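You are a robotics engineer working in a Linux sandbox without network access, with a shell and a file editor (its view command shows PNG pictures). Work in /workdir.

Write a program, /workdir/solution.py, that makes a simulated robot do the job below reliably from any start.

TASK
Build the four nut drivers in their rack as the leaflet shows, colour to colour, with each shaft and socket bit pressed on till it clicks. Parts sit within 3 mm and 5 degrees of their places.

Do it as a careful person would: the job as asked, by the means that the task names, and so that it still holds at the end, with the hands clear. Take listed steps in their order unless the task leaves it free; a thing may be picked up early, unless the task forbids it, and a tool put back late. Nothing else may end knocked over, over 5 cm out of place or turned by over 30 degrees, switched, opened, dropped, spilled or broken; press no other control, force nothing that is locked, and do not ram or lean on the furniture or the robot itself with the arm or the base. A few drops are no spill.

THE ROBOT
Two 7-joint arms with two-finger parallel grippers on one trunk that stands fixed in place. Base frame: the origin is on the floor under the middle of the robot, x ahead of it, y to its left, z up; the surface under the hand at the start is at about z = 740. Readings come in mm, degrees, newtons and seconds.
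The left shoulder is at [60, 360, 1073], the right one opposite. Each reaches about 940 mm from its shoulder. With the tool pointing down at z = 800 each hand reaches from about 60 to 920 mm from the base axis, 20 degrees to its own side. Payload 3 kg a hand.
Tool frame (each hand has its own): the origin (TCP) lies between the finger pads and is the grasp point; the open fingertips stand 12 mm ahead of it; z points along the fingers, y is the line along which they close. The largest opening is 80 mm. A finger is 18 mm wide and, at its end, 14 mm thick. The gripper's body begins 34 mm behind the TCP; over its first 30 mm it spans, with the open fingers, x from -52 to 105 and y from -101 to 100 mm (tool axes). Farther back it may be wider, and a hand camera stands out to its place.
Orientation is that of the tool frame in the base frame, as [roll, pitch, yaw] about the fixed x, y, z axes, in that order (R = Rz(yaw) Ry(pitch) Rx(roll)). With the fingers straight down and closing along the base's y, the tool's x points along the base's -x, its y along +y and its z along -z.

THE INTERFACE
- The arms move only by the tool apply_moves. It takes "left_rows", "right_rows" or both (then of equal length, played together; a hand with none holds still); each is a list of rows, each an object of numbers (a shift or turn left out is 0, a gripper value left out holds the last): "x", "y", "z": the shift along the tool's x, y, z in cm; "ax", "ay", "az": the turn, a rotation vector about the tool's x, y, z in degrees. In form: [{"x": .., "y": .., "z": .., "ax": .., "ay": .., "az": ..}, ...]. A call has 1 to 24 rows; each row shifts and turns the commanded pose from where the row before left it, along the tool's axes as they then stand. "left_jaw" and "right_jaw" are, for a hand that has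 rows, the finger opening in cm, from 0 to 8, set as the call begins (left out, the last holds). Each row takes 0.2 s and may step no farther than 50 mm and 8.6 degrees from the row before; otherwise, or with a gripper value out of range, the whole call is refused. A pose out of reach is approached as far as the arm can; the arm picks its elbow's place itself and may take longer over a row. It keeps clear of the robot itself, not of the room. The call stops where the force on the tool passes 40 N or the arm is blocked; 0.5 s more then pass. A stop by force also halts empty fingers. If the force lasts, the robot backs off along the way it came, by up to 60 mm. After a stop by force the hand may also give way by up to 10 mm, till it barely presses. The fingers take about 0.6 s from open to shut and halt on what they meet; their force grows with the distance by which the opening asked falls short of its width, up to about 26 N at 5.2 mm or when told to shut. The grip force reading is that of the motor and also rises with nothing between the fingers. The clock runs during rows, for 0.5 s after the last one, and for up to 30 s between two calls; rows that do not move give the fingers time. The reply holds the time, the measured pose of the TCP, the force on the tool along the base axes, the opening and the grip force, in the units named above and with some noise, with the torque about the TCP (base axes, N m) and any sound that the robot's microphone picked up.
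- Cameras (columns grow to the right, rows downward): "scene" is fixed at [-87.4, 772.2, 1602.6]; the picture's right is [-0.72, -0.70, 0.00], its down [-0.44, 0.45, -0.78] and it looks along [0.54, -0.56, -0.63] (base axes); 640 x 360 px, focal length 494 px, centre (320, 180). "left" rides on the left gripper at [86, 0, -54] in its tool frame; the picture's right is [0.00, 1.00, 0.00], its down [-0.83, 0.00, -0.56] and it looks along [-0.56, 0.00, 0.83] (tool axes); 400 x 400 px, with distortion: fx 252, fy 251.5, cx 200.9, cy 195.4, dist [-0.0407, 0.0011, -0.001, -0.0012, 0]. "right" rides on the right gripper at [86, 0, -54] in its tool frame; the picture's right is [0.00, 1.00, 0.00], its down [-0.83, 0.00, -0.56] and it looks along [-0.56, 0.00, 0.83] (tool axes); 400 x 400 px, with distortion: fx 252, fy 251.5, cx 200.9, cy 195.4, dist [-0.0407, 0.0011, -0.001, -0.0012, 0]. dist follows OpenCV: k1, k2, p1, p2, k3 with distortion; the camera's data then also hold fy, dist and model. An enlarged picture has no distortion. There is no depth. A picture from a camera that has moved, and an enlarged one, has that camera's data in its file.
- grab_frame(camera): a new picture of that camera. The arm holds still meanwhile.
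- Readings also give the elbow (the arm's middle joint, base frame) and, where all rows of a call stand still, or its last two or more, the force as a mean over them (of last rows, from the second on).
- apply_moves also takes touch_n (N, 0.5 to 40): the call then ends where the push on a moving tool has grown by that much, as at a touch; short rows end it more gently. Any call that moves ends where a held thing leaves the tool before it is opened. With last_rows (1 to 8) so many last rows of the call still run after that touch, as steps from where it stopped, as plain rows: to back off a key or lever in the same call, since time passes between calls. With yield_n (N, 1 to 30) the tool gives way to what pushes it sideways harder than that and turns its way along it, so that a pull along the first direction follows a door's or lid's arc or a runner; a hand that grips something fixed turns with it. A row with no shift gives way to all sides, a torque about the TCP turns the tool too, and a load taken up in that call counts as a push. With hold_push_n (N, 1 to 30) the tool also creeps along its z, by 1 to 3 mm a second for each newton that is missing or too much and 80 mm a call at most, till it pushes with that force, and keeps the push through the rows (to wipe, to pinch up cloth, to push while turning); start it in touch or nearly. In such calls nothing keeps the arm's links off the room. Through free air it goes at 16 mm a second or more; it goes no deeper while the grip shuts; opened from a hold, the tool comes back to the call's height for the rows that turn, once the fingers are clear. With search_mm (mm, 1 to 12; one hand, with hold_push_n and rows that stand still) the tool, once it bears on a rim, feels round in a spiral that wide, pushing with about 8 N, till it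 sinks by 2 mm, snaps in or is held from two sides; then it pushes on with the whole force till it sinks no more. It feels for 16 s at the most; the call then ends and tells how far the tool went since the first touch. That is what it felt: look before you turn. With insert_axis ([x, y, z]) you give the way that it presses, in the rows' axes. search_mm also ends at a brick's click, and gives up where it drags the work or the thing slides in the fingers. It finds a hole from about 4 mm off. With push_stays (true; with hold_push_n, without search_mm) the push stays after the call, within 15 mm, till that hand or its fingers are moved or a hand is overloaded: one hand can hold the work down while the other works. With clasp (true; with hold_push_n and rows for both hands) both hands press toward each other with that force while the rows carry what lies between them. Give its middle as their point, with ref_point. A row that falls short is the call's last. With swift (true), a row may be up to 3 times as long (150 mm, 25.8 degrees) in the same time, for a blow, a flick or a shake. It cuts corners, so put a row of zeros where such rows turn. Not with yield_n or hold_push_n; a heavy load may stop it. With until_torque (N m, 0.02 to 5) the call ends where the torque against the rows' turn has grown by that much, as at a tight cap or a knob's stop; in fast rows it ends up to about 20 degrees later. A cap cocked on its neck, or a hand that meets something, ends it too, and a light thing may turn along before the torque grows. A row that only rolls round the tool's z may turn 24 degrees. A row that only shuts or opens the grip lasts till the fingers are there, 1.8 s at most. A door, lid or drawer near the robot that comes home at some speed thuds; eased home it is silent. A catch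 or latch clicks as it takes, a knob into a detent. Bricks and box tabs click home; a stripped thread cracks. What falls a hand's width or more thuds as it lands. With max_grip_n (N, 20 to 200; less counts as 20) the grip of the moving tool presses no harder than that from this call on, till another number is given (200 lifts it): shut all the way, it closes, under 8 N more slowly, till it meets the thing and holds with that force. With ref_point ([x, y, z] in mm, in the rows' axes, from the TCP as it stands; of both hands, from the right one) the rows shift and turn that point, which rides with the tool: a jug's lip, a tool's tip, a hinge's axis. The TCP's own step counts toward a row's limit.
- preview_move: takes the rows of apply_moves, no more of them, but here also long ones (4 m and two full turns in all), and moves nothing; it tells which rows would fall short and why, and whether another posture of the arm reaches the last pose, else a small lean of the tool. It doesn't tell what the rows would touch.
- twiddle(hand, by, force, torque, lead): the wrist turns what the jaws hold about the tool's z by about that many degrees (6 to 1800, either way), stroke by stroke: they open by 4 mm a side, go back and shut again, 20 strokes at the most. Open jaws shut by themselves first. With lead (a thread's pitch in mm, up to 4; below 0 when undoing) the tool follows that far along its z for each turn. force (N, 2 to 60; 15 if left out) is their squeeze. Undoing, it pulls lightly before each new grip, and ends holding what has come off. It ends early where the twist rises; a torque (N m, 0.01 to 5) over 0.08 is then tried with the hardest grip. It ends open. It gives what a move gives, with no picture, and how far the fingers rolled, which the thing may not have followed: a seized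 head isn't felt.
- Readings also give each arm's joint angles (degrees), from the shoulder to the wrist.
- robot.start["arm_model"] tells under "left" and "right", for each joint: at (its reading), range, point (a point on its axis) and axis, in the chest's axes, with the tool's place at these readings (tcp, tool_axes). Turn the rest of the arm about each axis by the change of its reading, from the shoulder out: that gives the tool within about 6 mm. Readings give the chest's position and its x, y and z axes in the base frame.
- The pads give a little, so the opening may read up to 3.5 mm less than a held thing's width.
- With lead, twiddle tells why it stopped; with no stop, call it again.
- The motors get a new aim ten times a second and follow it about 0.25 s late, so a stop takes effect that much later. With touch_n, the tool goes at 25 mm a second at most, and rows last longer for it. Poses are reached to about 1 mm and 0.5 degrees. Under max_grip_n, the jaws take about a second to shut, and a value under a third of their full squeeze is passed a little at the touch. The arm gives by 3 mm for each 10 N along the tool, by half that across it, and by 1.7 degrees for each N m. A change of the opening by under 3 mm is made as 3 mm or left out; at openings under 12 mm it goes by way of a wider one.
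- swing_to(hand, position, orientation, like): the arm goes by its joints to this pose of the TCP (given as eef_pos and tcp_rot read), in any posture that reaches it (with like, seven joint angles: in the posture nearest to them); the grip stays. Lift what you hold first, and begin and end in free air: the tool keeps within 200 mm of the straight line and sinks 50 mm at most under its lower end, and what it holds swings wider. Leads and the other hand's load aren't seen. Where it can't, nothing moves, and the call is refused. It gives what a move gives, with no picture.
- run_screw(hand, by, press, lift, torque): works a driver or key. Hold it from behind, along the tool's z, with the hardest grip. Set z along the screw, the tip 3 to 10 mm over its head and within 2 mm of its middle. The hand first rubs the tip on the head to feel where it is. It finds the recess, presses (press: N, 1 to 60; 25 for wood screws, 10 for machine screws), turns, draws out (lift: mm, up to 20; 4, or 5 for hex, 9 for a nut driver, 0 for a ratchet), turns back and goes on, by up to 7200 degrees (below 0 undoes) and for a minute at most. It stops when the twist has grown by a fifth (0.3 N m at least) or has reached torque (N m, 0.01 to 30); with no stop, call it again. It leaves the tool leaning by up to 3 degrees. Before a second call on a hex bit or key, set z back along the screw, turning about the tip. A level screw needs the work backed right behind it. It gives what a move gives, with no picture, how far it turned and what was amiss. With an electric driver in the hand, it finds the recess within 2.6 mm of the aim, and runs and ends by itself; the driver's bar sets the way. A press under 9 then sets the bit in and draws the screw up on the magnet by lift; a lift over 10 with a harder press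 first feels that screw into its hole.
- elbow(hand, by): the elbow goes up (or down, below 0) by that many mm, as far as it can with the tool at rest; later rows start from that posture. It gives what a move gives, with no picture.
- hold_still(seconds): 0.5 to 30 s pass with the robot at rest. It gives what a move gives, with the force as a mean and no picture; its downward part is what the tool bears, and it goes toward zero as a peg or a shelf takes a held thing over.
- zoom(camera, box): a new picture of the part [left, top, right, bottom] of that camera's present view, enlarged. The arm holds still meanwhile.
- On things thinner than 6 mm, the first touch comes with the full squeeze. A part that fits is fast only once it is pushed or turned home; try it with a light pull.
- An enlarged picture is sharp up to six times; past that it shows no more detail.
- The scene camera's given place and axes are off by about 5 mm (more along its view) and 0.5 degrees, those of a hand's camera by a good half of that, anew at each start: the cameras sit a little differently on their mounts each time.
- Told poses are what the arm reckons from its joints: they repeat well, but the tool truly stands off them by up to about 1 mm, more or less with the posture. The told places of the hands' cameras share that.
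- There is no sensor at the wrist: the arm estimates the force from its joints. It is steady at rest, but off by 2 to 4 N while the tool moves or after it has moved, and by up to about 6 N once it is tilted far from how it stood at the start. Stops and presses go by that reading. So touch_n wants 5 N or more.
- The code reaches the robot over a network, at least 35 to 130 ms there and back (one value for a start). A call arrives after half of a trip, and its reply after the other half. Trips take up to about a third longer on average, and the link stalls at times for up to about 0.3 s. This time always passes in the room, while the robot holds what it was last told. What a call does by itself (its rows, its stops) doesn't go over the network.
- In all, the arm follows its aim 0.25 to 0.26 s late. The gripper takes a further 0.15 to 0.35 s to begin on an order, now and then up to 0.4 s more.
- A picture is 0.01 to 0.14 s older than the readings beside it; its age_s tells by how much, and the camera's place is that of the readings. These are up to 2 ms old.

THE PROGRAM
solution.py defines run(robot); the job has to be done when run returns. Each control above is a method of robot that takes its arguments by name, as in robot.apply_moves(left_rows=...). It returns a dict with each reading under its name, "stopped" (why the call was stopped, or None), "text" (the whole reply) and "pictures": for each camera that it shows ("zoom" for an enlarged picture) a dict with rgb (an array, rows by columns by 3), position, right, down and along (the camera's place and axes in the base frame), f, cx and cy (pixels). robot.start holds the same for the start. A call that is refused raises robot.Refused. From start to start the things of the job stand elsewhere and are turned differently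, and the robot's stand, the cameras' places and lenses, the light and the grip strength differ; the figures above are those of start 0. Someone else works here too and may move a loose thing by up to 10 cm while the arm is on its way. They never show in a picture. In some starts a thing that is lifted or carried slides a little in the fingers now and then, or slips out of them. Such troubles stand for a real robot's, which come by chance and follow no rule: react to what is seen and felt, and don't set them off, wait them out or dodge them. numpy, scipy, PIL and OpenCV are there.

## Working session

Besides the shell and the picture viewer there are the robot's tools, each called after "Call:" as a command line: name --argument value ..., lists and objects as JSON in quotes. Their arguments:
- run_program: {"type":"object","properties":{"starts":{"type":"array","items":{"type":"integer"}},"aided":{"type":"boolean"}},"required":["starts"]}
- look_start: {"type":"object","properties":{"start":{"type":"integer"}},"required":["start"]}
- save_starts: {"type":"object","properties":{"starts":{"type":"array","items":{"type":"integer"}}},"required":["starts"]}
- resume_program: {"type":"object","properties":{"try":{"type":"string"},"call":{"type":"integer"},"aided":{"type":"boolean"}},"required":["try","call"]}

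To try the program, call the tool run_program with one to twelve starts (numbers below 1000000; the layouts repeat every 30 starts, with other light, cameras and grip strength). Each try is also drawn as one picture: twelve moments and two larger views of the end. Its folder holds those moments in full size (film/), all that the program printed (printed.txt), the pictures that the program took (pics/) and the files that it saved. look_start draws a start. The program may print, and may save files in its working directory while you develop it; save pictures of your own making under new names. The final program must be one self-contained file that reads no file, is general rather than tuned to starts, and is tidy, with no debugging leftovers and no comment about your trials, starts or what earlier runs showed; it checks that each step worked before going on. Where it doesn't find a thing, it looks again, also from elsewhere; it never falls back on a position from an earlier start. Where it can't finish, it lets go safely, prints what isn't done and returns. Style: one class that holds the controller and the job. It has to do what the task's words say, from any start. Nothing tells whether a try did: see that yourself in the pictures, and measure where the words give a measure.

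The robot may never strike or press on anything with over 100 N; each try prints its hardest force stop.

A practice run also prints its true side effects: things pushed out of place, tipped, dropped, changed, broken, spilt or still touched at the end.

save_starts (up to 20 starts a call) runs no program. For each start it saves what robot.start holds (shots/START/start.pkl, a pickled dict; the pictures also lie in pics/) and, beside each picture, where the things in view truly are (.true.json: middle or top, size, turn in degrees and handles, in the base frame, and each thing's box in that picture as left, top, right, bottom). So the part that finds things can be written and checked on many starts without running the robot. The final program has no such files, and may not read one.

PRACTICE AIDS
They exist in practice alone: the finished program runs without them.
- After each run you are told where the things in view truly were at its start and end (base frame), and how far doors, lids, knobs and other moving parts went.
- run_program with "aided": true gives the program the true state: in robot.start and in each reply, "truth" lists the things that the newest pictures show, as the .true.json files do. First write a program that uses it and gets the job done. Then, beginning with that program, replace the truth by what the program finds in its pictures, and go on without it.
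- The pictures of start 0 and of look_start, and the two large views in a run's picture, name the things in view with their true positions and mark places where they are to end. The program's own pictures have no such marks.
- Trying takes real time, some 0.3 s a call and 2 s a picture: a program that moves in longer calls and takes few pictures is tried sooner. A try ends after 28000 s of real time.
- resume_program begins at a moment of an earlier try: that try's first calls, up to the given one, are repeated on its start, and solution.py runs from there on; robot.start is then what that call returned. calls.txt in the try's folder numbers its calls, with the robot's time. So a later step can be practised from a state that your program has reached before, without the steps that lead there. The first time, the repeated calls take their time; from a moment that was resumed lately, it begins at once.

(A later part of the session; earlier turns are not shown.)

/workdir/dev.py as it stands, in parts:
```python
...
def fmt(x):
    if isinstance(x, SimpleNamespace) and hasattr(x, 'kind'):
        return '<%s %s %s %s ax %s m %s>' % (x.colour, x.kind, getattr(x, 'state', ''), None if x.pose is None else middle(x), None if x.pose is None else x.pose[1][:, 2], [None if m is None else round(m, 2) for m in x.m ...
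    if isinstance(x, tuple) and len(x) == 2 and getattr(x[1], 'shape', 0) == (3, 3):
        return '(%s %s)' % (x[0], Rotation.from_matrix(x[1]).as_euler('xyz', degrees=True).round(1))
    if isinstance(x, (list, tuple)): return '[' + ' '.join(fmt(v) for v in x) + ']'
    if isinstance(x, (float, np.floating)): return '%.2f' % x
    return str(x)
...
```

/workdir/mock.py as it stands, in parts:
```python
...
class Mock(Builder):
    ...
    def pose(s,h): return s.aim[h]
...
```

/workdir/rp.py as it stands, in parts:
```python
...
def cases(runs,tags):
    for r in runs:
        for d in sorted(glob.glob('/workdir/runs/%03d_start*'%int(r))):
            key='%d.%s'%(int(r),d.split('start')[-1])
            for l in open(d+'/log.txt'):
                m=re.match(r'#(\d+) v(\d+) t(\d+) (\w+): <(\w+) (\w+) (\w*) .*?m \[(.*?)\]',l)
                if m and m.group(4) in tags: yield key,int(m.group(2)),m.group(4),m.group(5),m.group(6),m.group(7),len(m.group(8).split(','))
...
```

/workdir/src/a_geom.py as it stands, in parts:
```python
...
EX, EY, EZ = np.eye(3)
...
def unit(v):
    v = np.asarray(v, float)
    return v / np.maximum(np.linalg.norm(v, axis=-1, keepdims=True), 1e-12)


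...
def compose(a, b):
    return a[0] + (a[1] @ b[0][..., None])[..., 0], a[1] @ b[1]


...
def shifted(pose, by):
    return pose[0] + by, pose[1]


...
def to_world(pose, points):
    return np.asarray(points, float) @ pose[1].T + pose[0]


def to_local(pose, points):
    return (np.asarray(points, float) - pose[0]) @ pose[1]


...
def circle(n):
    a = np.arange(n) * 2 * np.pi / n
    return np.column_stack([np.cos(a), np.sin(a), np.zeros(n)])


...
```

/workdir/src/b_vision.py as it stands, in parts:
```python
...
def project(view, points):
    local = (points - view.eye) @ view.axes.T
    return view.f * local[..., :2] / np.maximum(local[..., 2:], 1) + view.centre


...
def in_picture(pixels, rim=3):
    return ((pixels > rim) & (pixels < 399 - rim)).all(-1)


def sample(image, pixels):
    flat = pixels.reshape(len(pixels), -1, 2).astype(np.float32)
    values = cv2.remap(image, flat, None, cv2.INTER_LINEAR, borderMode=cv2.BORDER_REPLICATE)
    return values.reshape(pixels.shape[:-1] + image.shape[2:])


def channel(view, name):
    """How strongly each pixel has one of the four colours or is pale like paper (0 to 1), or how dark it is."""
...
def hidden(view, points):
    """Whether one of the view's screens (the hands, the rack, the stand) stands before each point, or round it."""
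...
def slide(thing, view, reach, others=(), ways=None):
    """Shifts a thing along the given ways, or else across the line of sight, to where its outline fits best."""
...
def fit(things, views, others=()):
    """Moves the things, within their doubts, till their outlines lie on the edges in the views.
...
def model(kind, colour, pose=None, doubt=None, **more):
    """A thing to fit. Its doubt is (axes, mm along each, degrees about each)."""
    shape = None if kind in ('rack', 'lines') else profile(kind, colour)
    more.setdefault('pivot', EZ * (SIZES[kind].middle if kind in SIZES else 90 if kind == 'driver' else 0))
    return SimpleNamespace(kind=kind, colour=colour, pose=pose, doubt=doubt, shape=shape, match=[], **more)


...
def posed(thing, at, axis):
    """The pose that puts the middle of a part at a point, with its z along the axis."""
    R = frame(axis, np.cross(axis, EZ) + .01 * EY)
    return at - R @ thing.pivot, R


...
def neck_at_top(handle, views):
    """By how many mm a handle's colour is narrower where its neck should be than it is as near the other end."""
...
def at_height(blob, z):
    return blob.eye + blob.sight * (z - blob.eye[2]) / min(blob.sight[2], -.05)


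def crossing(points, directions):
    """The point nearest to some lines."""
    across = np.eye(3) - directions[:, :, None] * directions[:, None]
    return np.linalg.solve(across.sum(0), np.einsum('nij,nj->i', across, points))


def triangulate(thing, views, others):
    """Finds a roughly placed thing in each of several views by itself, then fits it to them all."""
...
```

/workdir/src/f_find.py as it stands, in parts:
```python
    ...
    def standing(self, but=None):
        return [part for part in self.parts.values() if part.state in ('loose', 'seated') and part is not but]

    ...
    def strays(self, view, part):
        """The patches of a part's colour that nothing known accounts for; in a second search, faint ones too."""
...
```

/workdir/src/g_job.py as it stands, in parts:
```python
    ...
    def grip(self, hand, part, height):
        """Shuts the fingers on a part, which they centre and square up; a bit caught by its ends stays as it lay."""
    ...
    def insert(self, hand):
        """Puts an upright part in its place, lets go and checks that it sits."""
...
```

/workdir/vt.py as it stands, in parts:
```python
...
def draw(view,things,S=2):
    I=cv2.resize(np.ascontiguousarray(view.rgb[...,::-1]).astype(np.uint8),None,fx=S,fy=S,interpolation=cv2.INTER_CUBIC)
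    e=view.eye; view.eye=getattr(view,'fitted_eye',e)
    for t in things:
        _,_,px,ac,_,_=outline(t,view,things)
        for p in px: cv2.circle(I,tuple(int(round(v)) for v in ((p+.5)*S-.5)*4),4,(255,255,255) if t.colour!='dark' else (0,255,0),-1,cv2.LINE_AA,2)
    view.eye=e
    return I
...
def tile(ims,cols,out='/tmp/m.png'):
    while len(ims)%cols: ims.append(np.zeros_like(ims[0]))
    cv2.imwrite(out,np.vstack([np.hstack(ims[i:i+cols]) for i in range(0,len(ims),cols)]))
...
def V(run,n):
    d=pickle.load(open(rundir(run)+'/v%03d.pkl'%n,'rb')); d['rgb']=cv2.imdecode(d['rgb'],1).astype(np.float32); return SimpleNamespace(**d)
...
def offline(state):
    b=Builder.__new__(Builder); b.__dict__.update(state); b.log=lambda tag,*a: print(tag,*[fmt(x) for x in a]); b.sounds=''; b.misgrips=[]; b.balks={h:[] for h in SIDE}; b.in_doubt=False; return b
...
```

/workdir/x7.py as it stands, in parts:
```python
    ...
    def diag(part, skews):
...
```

```bash
cd /workdir; export OMP_NUM_THREADS=1; cat rp.py | head -60; cat > /tmp/a.py <<'E'
import sys; sys.path.insert(0,'/workdir'); sys.argv=['vt.py']
from vt import *
vs=[V('35.161',n) for n in (55,56)]
b=offline(vs[-1].world)
part=b.parts['handle','red']
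for v in vs:
    print([ (np.round(at_height(x,800)), x.size*np.linalg.norm(at_height(x,800)-v.eye)) for x in b.strays(v,part)])
seen=[min(b.strays(v,part),key=lambda x:np.linalg.norm(at_height(x,800)-(440,-107,800))) for v in vs]
centre=crossing(np.array([x.eye for x in seen]),np.array([x.sight for x in seen])); print(centre)
planes = [np.cross(x.sight, x.along) for x in seen]
axes = [unit(np.cross(*planes[-2:])), EZ]
ims=[]
for axis in axes+[-a for a in axes]:
    g=model('handle','red',None,(np.eye(3),(5,5,5),(20,20,20))); g.pose=posed(g,centre,axis); triangulate(g,vs,b.standing(part)); print(fmt(g),neck_at_top(g,vs))
    ims+=[draw(v,[g],1) for v in vs]
tile(ims,4)
E
python /tmp/a.py
```

```text
"""Replay of recorded vision calls: python rp.py RUNS TAGS [-v]"""
import sys; ARGS=sys.argv[1:]; sys.argv[0]='vt.py'; exec(open('/workdir/vt.py').read().split("if __name__=='__main__'")[0])
import re, collections, os
def tname(c,k): return '%s %s %s'%(c,'socket' if k=='bit' else 'driver',k)
def cases(runs,tags):
    for r in runs:
        for d in sorted(glob.glob('/workdir/runs/%03d_start*'%int(r))):
            key='%d.%s'%(int(r),d.split('start')[-1])
            for l in open(d+'/log.txt'):
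                m=re.match(r'#(\d+) v(\d+) t(\d+) (\w+): <(\w+) (\w+) (\w*) .*?m \[(.*?)\]',l)
                if m and m.group(4) in tags: yield key,int(m.group(2)),m.group(4),m.group(5),m.group(6),m.group(7),len(m.group(8).split(','))
def replay(key,n,tag,colour,kind,state,nv):
    views=[V(key,k) for k in range(n-nv+1,n+1)]; b=offline(views[0].world); rec=[]
    for p in b.parts.values(): p.shape=profile(p.kind,p.colour)
    b.log=lambda t,*a: rec.append((t,copy.deepcopy(a))); q=list(views); b.close_up=lambda *a: q.pop(0); part=b.parts[kind,colour]
    b.review=lambda: None
    ok=True
    try:
        if tag=='refit':
            if part.pose is None: return None
            ok=b.refit(part,views[0],12)
        if tag=='offered': b.look_at_offer(views[0].hand)
        if tag=='compare': b.compare(part,[v.hand for v in views])
        if tag=='sits': ok=b.sits(part,[views[0].hand])
    except Setback: ok=False
    a=[x for t,x in rec if t==tag][-1]; thing=a[0]; t=views[-1].truth.get(tname(colour,kind))
    err=ends(thing).mean(0)-t['centre']; terr=None
    if tag=='compare':
        tg=a[1]; tt=views[-1].truth[tname(colour,'handle' if kind=='shaft' else 'shaft')]['centre'] if kind!='handle' else np.array(views[-1].truth['driver rack']['centre'])+(0,HOLE_Y[colour],0)
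        terr=(to_world(tg.pose,tg.pivot if kind=='handle' else EZ*(46 if kind=='shaft' else 108))-tt)
    return SimpleNamespace(key=key,n=n,tag=tag,colour=colour,kind=kind,ok=ok,thing=thing,err=err,terr=terr,args=a,views=views)
def summary(res,verbose=False):
    g=collections.defaultdict(list)
    for r in res: g[r.tag,r.kind,r.colour].append(r)
    for k in sorted(g):
        R=g[k]; M=np.array([[m if m is not None else np.nan for m in (r.thing.match+[None])[:2]] for r in R])
        e=np.array([np.linalg.norm((r.err-(r.terr if r.terr is not None else 0))[:2]) for r in R])
        s='%-8s %-6s %-6s n%3d fail %d  m mean %s min %s  exy med %.1f max %.1f'%(*k,len(R),sum(not r.ok for r in R),np.nanmean(M,0),np.nanmin(M,0),np.median(e),e.max())
        if k[0]=='compare': Q=[quality(r.args[1]) for r in R]; s+=' target %.2f min %.2f'%(np.mean(Q),min(Q))
        print(s)
if __name__=='__main__':
    res=[r for r in (replay(*c) for c in cases(ARGS[0].split(','),ARGS[1].split(','))) if r]
    summary(res)
    if '-v' in ARGS:
        for r in res:
            if not r.ok or quality(r.thing)<.5 or np.linalg.norm(r.err[:2])>4: print(r.key,r.n,r.tag,r.colour,r.kind,r.ok,np.array(r.thing.match,float),r.err)
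[(array([ 445., -117.,  800.]), array([21.36, 41.86])), (array([420., -75., 800.]), array([21.  , 28.91])), (array([466., -27., 800.]), array([ 0.6 , 19.13]))]
[(array([ 427., -106.,  800.]), array([16.21, 35.36])), (array([ 448., -124.,  800.]), array([2.03, 2.63])), (array([ 462., -110.,  800.]), array([21.74, 41.55])), (array([ 471., -112.,  800.]), array([ 8.75, 11.24]))]
[ 437.54 -106.19  780.35]
<red handle  [ 439.45 -108.48  794.53] ax [-0.    0.02 -1.  ] m [np.float64(0.65), np.float64(0.27)]> -5.5631065
<red handle  [ 439.41 -107.2   790.19] ax [-0.   -0.01  1.  ] m [np.float64(0.82), np.float64(0.57)]> 10.973996
<red handle  [ 439.11 -107.23  790.76] ax [ 0.   -0.02  1.  ] m [np.float64(0.81), np.float64(0.52)]> 10.036052
<red handle  [ 438.43 -107.82  794.13] ax [ 0.02 -0.01 -1.  ] m [np.float64(0.61), np.float64(0.41)]> -4.9990215
```

View /tmp/m.png

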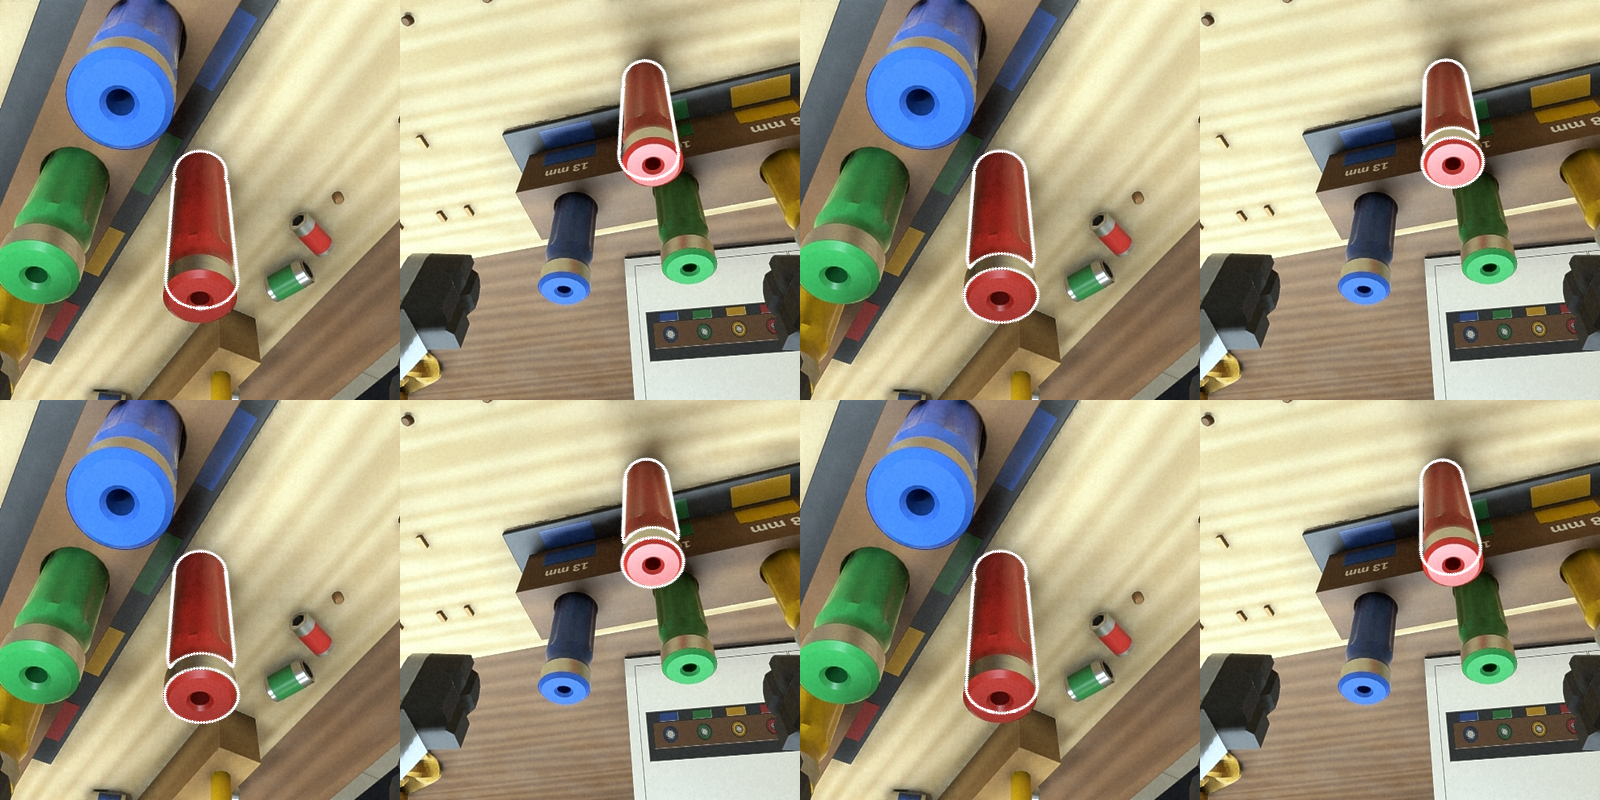

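```bash
cd /workdir; export OMP_NUM_THREADS=1; cat > /tmp/b.py <<'E'
import sys; sys.path.insert(0,'/workdir'); A=sys.argv[1:]; sys.argv=['vt.py']
from rp import *
def flipped(pose,by,L=92):
    return to_world(pose,(L+by)*EZ), pose[1]@np.diag([1,-1,-1.])
def collar(handle,views):
    ring=circle(36); out=[]
    for view in views:
        facing=ring[ring@unit((to_local(handle.pose,view.eye))*(1,1,0))>.6]
        hs=np.arange(0,92,1.)
        pts=to_world(handle.pose,np.interp(hs,*handle.shape[:,:2].T)[:,None,None]*facing+hs[:,None,None]*EZ)
        px=project(view,pts); ok=in_picture(px)&~hidden(view,pts.reshape(-1,3)).reshape(len(hs),-1)
        val=np.where(ok,sample(channel(view,handle.colour),px),np.nan)
        out.append(np.nanmean(val,1))
    p=np.nanmean(out,0)
    return np.nanmean(p[84:89]),np.nanmin(np.convolve(p[3:24],np.ones(4)/4,'valid')),np.nanmedian(p[25:66])
for key,n,tag,colour,kind,state,nv in cases(A[0].split(','),['slid']):
    if kind!='handle': continue
    v=V(key,n); b=offline(v.world); hand=v.hand; hold=b.held[hand]; part=hold.part; pose=b.pose(hand)
    P=compose(pose,hold.grip); axis=P[1][:,2]; res=[]
    for flip in (0,1):
        gs=[]
        for by in range(-24,13,6):
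            g=model('handle',colour,flipped(P,by) if flip else shifted(P,by*axis),(pose[1],(1.5,.4,1.5),(.3,1,.3)))
            slide(g,v,3,b.standing(),axis); fit([g],[v],b.standing()); gs.append(g)
        g=max(gs,key=quality); res.append(g)
    print(key,n,colour,'top' if hold.grip[1][2,2]<-.8 else 'side','q %.2f %.2f'%tuple(map(quality,res)),'neck %.1f %.1f'%tuple(neck_at_top(g,[v]) for g in res),'collar',*[np.array(collar(g,[v])) for g in res],flush=True)
E
(python /tmp/b.py 35,34,30 > /tmp/b1.txt 2>&1 &); python /tmp/b.py 31,29 > /tmp/b2.txt 2>&1; sleep 20; wc -l /tmp/b1.txt /tmp/b2.txt; head -30 /tmp/b1.txt; grep "^35.161" /tmp/b1.txt
```

```text
  239 /tmp/b1.txt
  211 /tmp/b2.txt
  450 total
35.151 29 blue side q 0.84 0.54 neck -3.3 2.1 collar [0.23 0.65 0.54] [0.68 0.25 0.52]
35.151 31 blue top q 0.82 0.73 neck 16.8 -15.5 collar [0.01 0.5  0.58] [0.05 0.3  0.57]
35.151 36 yellow side q 0.47 0.41 neck 20.7 -17.3 collar [0.02 0.32 0.22] [0.49 0.09 0.21]
35.151 38 yellow top q 0.83 0.74 neck 15.4 -17.2 collar [0.01 0.65 0.68] [0.04 0.68 0.68]
35.151 43 green side q 0.90 0.62 neck 2.2 -0.6 collar [0.17 0.7  0.5 ] [0.85 0.17 0.47]
35.151 45 green top q 0.85 0.73 neck 12.2 -0.8 collar [0.04 0.6  0.75] [0.71 0.04 0.76]
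35.151 50 red side q 0.76 0.56 neck 12.4 -12.4 collar [0.   0.46 0.17] [0.74 0.06 0.15]
35.151 52 red top q 0.81 0.72 neck 18.7 -14.6 collar [0.   0.55 0.61] [0.06 0.6  0.61]
35.152 25 blue side q 0.82 0.58 neck -1.9 2.1 collar [0.37 0.67 0.5 ] [0.77 0.36 0.49]
35.152 27 blue top q 0.82 0.71 neck 17.8 -18.1 collar [0.   0.55 0.6 ] [0.03 0.64 0.61]
35.152 32 yellow side q 0.43 0.28 neck 21.9 -16.4 collar [0.   0.3  0.04] [0.55 0.   0.03]
35.152 34 yellow top q 0.84 0.75 neck 14.8 -14.8 collar [0.01 0.55 0.63] [0.05 0.65 0.64]
35.152 39 green side q 0.94 0.63 neck 1.7 8.1 collar [0.21 0.74 0.58] [0.06 0.42 0.67]
35.152 41 green top q 0.83 0.70 neck 17.0 -0.7 collar [0.02 0.55 0.64] [0.65 0.02 0.65]
35.152 46 red side q 0.71 0.48 neck 15.0 3.1 collar [0.   0.43 0.16] [0.   0.06 0.36]
35.152 48 red top q 0.78 0.73 neck 19.5 -16.1 collar [0.   0.46 0.47] [0.06 0.48 0.47]
35.153 25 blue side q 0.87 0.59 neck -0.3 1.6 collar [0.3  0.58 0.5 ] [0.73 0.28 0.5 ]
35.153 27 blue top q 0.81 0.69 neck 10.5 -11.8 collar [0.04 0.59 0.68] [0.02 0.69 0.68]
35.153 32 yellow side q 0.56 0.39 neck 19.2 -18.5 collar [0.   0.2  0.03] [0.54 0.   0.03]
35.153 34 yellow top q 0.86 0.76 neck 18.2 -23.6 collar [0.   0.63 0.66] [0.03 0.61 0.67]
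35.153 39 green side q 0.91 0.61 neck 2.5 0.7 collar [0.17 0.69 0.48] [0.9  0.17 0.47]
35.153 41 green top q 0.83 0.74 neck 11.6 -11.9 collar [0.07 0.56 0.68] [0.   0.69 0.69]
35.153 46 red side q 0.80 0.54 neck 15.9 -14.0 collar [0.   0.35 0.09] [0.74 0.   0.08]
35.153 48 red top q 0.80 0.73 neck 15.6 -15.7 collar [0.   0.34 0.46] [0.09 0.51 0.45]
35.154 25 blue side q 0.76 0.59 neck -1.7 1.9 collar [0.38 0.67 0.49] [0.81 0.36 0.49]
35.154 27 blue top q 0.82 0.70 neck 18.9 -19.5 collar [0.   0.5  0.55] [0.   0.58 0.55]
35.154 32 yellow side q 0.43 0.33 neck 23.5 -19.2 collar [0.   0.29 0.04] [0.29 0.03 0.21]
35.154 34 yellow top q 0.86 0.77 neck 5.8 -1.9 collar [0.04 0.62 0.68] [0.72 0.04 0.68]
35.154 39 green side q 0.89 0.57 neck -1.3 2.8 collar [0.22 0.65 0.44] [0.87 0.22 0.42]
35.154 41 green top q 0.83 0.74 neck 16.5 -10.3 collar [0.03 0.57 0.66] [0.   0.68 0.67]
35.161 29 blue side q 0.85 0.57 neck -0.4 2.0 collar [0.26 0.6  0.44] [0.78 0.23 0.43]
35.161 31 blue top q 0.83 0.70 neck 7.5 -9.4 collar [0.06 0.68 0.77] [0.02 0.79 0.77]
35.161 36 yellow side q 0.45 0.33 neck 20.2 -19.8 collar [0.   0.38 0.07] [0.55 0.04 0.07]
35.161 38 yellow top q 0.82 0.75 neck 18.5 -22.3 collar [0.   0.59 0.66] [0.06 0.65 0.66]
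35.161 43 green side q 0.90 0.61 neck 2.1 5.1 collar [0.19 0.82 0.57] [0.16 0.43 0.76]
35.161 45 green top q 0.78 0.71 neck 17.0 -2.2 collar [0.01 0.4  0.5 ] [0.5  0.01 0.51]
35.161 50 red side q 0.78 0.54 neck 15.5 -14.5 collar [0.   0.35 0.07] [0.77 0.   0.06]
35.161 58 red side q 0.80 0.79 neck -13.6 20.0 collar [0.   0.73 0.78] [0.   0.69 0.77]
35.161 60 red top q 0.70 0.89 neck -0.9 1.2 collar [0.63 0.47 0.58] [0.   0.6  0.57]
```

```bash
cd /workdir; cat /tmp/b1.txt /tmp/b2.txt | python -c "
import sys,re
import numpy as np
R=[]
for l in sys.stdin:
    m=re.match(r'(\S+) (\d+) (\w+) (\w+) q (\S+) (\S+) neck (\S+) (\S+) collar \[(.*?)\] \[(.*?)\]',l)
    if not m: print('??',l.strip()); continue
    R.append((m[1],m[2],m[3],m[4],float(m[5]),float(m[6]),float(m[7]),float(m[8]),np.array(m[9].split(),float),np.array(m[10].split(),float)))
for w in ('top','side'):
    S=[r for r in R if r[3]==w]; d=np.array([r[4]-r[5] for r in S]); print(w,len(S),np.percentile(d,[0,1,5,50,95]))
    for r in sorted(S,key=lambda r:r[4]-r[5])[:12]: print('  ',r)
    print(' collar high');
    for r in sorted(S,key=lambda r:-r[8][0]/r[8][2])[:8]: print('  ',r)
"
```

```text
top 258 [-0.19   -0.08   -0.0115  0.08    0.14  ]
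   ('35.161', '60', 'red', 'top', 0.7, 0.89, -0.9, 1.2, array([0.63, 0.47, 0.58]), array([0.  , 0.6 , 0.57]))
   ('29.76', '104', 'green', 'top', 0.68, 0.78, 20.9, -0.1, array([0.  , 0.75, 0.7 ]), array([ nan, 0.69, 0.75]))
   ('30.47', '175', 'green', 'top', 0.69, 0.77, 20.0, -0.1, array([0.  , 0.73, 0.65]), array([ nan, 0.62, 0.72]))
   ('31.65', '51', 'red', 'top', 0.64, 0.72, 20.2, -0.8, array([0.  , 0.38, 0.4 ]), array([0.06, 0.44, 0.4 ]))
   ('29.76', '109', 'green', 'top', 0.69, 0.74, 13.5, -0.9, array([0.02, 0.7 , 0.69]), array([0.71, 0.02, 0.69]))
   ('30.33', '81', 'red', 'top', 0.67, 0.71, 18.7, -13.0, array([0.  , 0.31, 0.4 ]), array([0.04, 0.45, 0.4 ]))
   ('29.70', '79', 'red', 'top', 0.7, 0.73, 18.6, -14.2, array([0.  , 0.36, 0.45]), array([0.02, 0.47, 0.45]))
   ('29.80', '32', 'yellow', 'top', 0.57, 0.6, 3.3, 0.6, array([0.27, 0.5 , 0.57]), array([0.03, 0.53, 0.57]))
   ('29.89', '45', 'red', 'top', 0.73, 0.76, 20.1, -14.1, array([0.  , 0.46, 0.51]), array([0.03, 0.54, 0.51]))
   ('29.76', '89', 'yellow', 'top', 0.22, 0.25, 8.6, -10.5, array([0.19, 0.32, 0.5 ]), array([0.32, 0.15, 0.5 ]))
   ('35.177', '54', 'red', 'top', 0.68, 0.71, 18.2, -13.5, array([0.  , 0.34, 0.38]), array([0.12, 0.43, 0.36]))
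   ('29.78', '52', 'blue', 'top', 0.73, 0.75, 5.9, -8.3, array([0.07, 0.68, 0.7 ]), array([0.04, 0.74, 0.7 ]))
 collar high
   ('29.76', '71', 'yellow', 'top', 0.16, 0.18, 0.4, -0.5, array([0.71, 0.47, 0.6 ]), array([ nan, 0.57, 0.63]))
   ('35.161', '60', 'red', 'top', 0.7, 0.89, -0.9, 1.2, array([0.63, 0.47, 0.58]), array([0.  , 0.6 , 0.57]))
   ('29.80', '32', 'yellow', 'top', 0.57, 0.6, 3.3, 0.6, array([0.27, 0.5 , 0.57]), array([0.03, 0.53, 0.57]))
   ('29.76', '89', 'yellow', 'top', 0.22, 0.25, 8.6, -10.5, array([0.19, 0.32, 0.5 ]), array([0.32, 0.15, 0.5 ]))
   ('29.76', '62', 'yellow', 'top', 0.17, 0.13, 11.1, -10.0, array([0.13, 0.37, 0.59]), array([0.35, 0.13, 0.58]))
   ('30.30', '45', 'green', 'top', 0.79, 0.71, 5.5, -5.0, array([0.09, 0.57, 0.67]), array([0.01, 0.67, 0.68]))
   ('30.33', '74', 'green', 'top', 0.81, 0.69, 6.4, -1.6, array([0.1 , 0.6 , 0.75]), array([0.72, 0.1 , 0.75]))
   ('31.65', '44', 'green', 'top', 0.84, 0.71, 7.9, -2.2, array([0.09, 0.63, 0.73]), array([0.76, 0.08, 0.74]))
side 204 [0.01   0.0606 0.11   0.23   0.31  ]
   ('35.161', '58', 'red', 'side', 0.8, 0.79, -13.6, 20.0, array([0.  , 0.73, 0.78]), array([0.  , 0.69, 0.77]))
   ('30.44', '29', 'yellow', 'side', 0.37, 0.32, 13.5, -16.5, array([0.01, 0.2 , 0.13]), array([0.45, 0.13, 0.13]))
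   ('35.151', '36', 'yellow', 'side', 0.47, 0.41, 20.7, -17.3, array([0.02, 0.32, 0.22]), array([0.49, 0.09, 0.21]))
   ('35.174', '47', 'red', 'side', 0.64, 0.56, 13.8, -10.4, array([0.02, 0.14, 0.08]), array([0.33, 0.18, 0.08]))
   ('30.48', '25', 'yellow', 'side', 0.41, 0.33, 18.3, -19.2, array([0.  , 0.25, 0.05]), array([0.46, 0.  , 0.04]))
   ('31.68', '32', 'yellow', 'side', 0.36, 0.27, 21.4, -17.1, array([0.  , 0.27, 0.04]), array([0.51, 0.  , 0.04]))
   ('30.36', '67', 'red', 'side', 0.56, 0.47, 14.6, -10.9, array([0.01, 0.2 , 0.09]), array([0.37, 0.18, 0.09]))
   ('35.154', '32', 'yellow', 'side', 0.43, 0.33, 23.5, -19.2, array([0.  , 0.29, 0.04]), array([0.29, 0.03, 0.21]))
   ('35.174', '33', 'yellow', 'side', 0.57, 0.47, 20.4, -11.6, array([0.  , 0.29, 0.11]), array([ nan, 0.06, 0.32]))
   ('29.80', '30', 'yellow', 'side', 0.26, 0.16, 19.2, -25.6, array([0.02, 0.27, 0.02]), array([0.47, 0.02, 0.02]))
   ('29.83', '28', 'yellow', 'side', 0.5, 0.39, 21.4, -22.1, array([0.  , 0.23, 0.03]), array([0.5 , 0.05, 0.03]))
   ('29.70', '63', 'yellow', 'side', 0.46, 0.35, 21.1, -14.4, array([0.01, 0.25, 0.05]), array([0.39, 0.13, 0.05]))
 collar high
   ('29.80', '30', 'yellow', 'side', 0.26, 0.16, 19.2, -25.6, array([0.02, 0.27, 0.02]), array([0.47, 0.02, 0.02]))
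   ('29.86', '50', 'red', 'side', 0.46, 0.2, 10.0, -10.2, array([0.14, 0.46, 0.15]), array([0.69, 0.15, 0.16]))
   ('35.154', '25', 'blue', 'side', 0.76, 0.59, -1.7, 1.9, array([0.38, 0.67, 0.49]), array([0.81, 0.36, 0.49]))
   ('29.76', '129', 'blue', 'side', 0.81, 0.6, -0.5, 3.1, array([0.35, 0.6 , 0.46]), array([0.7 , 0.33, 0.45]))
   ('35.163', '28', 'blue', 'side', 0.81, 0.55, -0.8, 2.2, array([0.38, 0.7 , 0.51]), array([0.83, 0.36, 0.5 ]))
   ('31.52', '25', 'blue', 'side', 0.76, 0.59, -2.5, 2.5, array([0.32, 0.59, 0.43]), array([0.73, 0.31, 0.42]))
   ('35.152', '25', 'blue', 'side', 0.82, 0.58, -1.9, 2.1, array([0.37, 0.67, 0.5 ]), array([0.77, 0.36, 0.49]))
   ('29.86', '57', 'blue', 'side', 0.74, 0.57, -0.9, 3.2, array([0.32, 0.55, 0.44]), array([0.68, 0.3 , 0.44]))
```

```bash
cd /workdir; cat rp2.py | head -60; cat x6.py; cat x7.py | head -50; grep -c "identify: <[a-z]* handle" runs/0*/log.txt | grep -v ":0"
```

```text
import sys; A2=sys.argv[1:]; sys.argv=['x']; exec(open('/workdir/rp.py').read().split("if __name__=='__main__':\n    res")[0])
def ident(key,ns,colour,verbose=True):
    views=[V(key,n) for n in ns]; b=offline(views[-1].world); rec=[]
    for (k,c),p in b.parts.items():
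        q=model(k,c); p.shape=q.shape; p.pivot=q.pivot
    b.log=lambda t,*a: rec.append((t,copy.deepcopy(a))); seen=[]
    for v in views:
        f=b.strays(v,colour)
        if not f: return print(key,ns,'no blob')
        seen.append(max(f,key=lambda o:o.size.prod()*np.exp(-angle(o.sight,v.axes[2]*0+rays(v,[200,200]))/4)))
    ok=b.recognise(colour,views,seen)
    if not rec: return print(key,ns,'no guess')
    g=rec[-1][1][0]; t=views[-1].truth.get(tname(colour,g.kind),{'centre':np.zeros(3),'tilt':-1})
    print(key,ns,rec[-1][0],colour,g.kind,'ax',g.pose[1][:,2],'tilt',t['tilt'],'q %.2f'%quality(g),'err',ends(g).mean(0)-t['centre'],fmt(rec[0][1][1]),'%.2f'%rec[0][1][2])
    return g,views
if __name__=='__main__' and A2:
    for c in cases(A2[0].split(','),['identify']):
        if len(A2)<2 or c[4]==A2[1] : ident(c[0],list(range(c[1]-c[6]+1,c[1]+1)),c[3])


class Dropper(Dev):
    """Dev harness: drops parts at random moments of a carry."""
    def __init__(s, robot):
        super().__init__(robot)
        s.rng = np.random.default_rng(int(abs(robot.start['left_eef_pos'][0] * 1000 + robot.start['right_eef_pos'][1] * 77)) + SEED); s.inside = False; s.drops = 0
    def drop(s, hand):
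        s.drops += 1
        s.log('DROP', s.held[hand].part, hand, s.pose(hand))
        s.robot.apply_moves(**{hand + '_rows': [{'x': 0.}], hand + '_jaw': (s.width(hand) + 5) / 10})
        s.play(hand, [{'x': 0.}], **{hand + '_jaw': 0.})
    def swing(s, hand, goal, q):
        if s.inside: return super().swing(hand, goal, q)
        s.inside = True
        try:
            if s.held[hand] and s.drops < 7 and s.rng.random() < .2:
                k = s.rng.integers(0, len(q))
                p, R = forward(s.chain[hand], q)[:2]
                if k: super().swing(hand, (p[k], R[k]), q[:k + 1])
                s.drop(hand)
                q = q[k:] if k < len(q) - 1 else q[[-1, -1]]
            super().swing(hand, goal, q)
        finally: s.inside = False
SEED = 2
def run(robot):
    d = Dropper(robot)
    try: d.work()
    except Exception: traceback.print_exc(file=LOG); traceback.print_exc()
    print('drops', d.drops, 't', d.now['t'], 'cpu', time.process_time())
def run(robot):
    d = Dev(robot); d.survey()
    def diag(part, skews):
        axis = part.pose[1][:, 2]; centre = ends(part).mean(0); floor = d.floor(centre)
        hand = 'left' if centre[1] > 0 else 'right'
        opts = []
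        for skew in skews:
            for flip in (1, -1):
                pose = np.array([*centre[:2], floor + 13.5]), frame(-EZ, flip * turn(EZ, skew) @ np.cross(EZ, axis))
                gap = clearance(solids(pose, gripper_boxes(42))[None], np.concatenate([d.things([part]), d.ground()[1:]]), 10)[0]
                m = postures(d.chain[hand], some(pose, None))[1][0]
                if gap > 1.3: opts.append((min(m, 30) + gap, skew, pose))
        if not opts: d.log('skip', part, skews); return
        _, skew, pose = max(opts, key=lambda o: o[0])
        d.park(OTHER[hand]); d.travel(hand, backed(pose, HOVER)); d.jaws(hand, 42); d.confirm(part, hand)
        pose = shifted(pose, ends(part).mean(0) - centre)
        d.settle(hand, backed(pose, 24)); d.reach_for(hand, pose); d.jaws(hand, 0); w0 = d.width(hand)
        d.move(hand, backed(pose, 12), step=6); d.move(hand, backed(pose, 45), step=20); w1 = d.width(hand)
        up = backed(pose, 45)
        d.move(hand, shifted(up, 60 * EZ), up); d.close_up(hand, up[0], 25)
        d.log('DIAG', part, skew, 'w', w0, w1, d.width(hand), 'tcp', d.pose(hand)[0])
        d.drive(hand, backed(pose, 6), step=6); d.drive(hand, pose, step=1, touch_n=6); d.jaws(hand, 42); d.draw_back(hand, HOVER)
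        part.state = 'unseen'; d.search(part)
        d.log('  after', part, angle(part.pose[1][:, 2], pose[1][:, 1]))
    g = d.parts['bit', 'green']
    a = g.pose[1][:, 2]; s = 90 - angle(a * np.sign(a[1]), EY)
    d.attempt(diag, g, (s, -s))
    for colour in ('yellow', 'red', 'blue'):
        part = d.parts['bit', colour]
        if d.attempt(d.move_aside, part):
            for skew in (30, 45, 53, 60, 68):
                if part.state == 'loose': d.attempt(diag, part, (skew, -skew))
        d.attempt(d.empty_hands)
runs/021_start0/log.txt:1
runs/023_start0/log.txt:1
runs/023_start3/log.txt:14
runs/026_start11/log.txt:7
runs/026_start16/log.txt:2
runs/026_start26/log.txt:5
runs/026_start7/log.txt:1
runs/027_start38/log.txt:1
runs/027_start43/log.txt:1
runs/027_start54/log.txt:1
runs/027_start58/log.txt:1
runs/028_start60/log.txt:1
runs/028_start63/log.txt:3
runs/028_start66/log.txt:1
runs/028_start67/log.txt:3
runs/028_start70/log.txt:3
runs/028_start74/log.txt:5
runs/028_start75/log.txt:2
runs/028_start76/log.txt:1
runs/028_start77/log.txt:7
runs/028_start78/log.txt:1
runs/028_start80/log.txt:8
runs/029_start60/log.txt:1
runs/029_start70/log.txt:13
runs/029_start76/log.txt:9
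runs/029_start77/log.txt:20
runs/029_start78/log.txt:1
runs/029_start80/log.txt:10
runs/029_start82/log.txt:12
runs/029_start83/log.txt:4
runs/029_start86/log.txt:3
runs/029_start89/log.txt:20
runs/030_start30/log.txt:2
runs/030_start33/log.txt:4
runs/030_start36/log.txt:4
runs/030_start40/log.txt:4
runs/030_start41/log.txt:13
runs/030_start44/log.txt:2
runs/030_start45/log.txt:1
runs/030_start46/log.txt:2
runs/030_start47/log.txt:24
runs/030_start50/log.txt:23
runs/031_start59/log.txt:2
runs/031_start65/log.txt:1
runs/035_start161/log.txt:1
```

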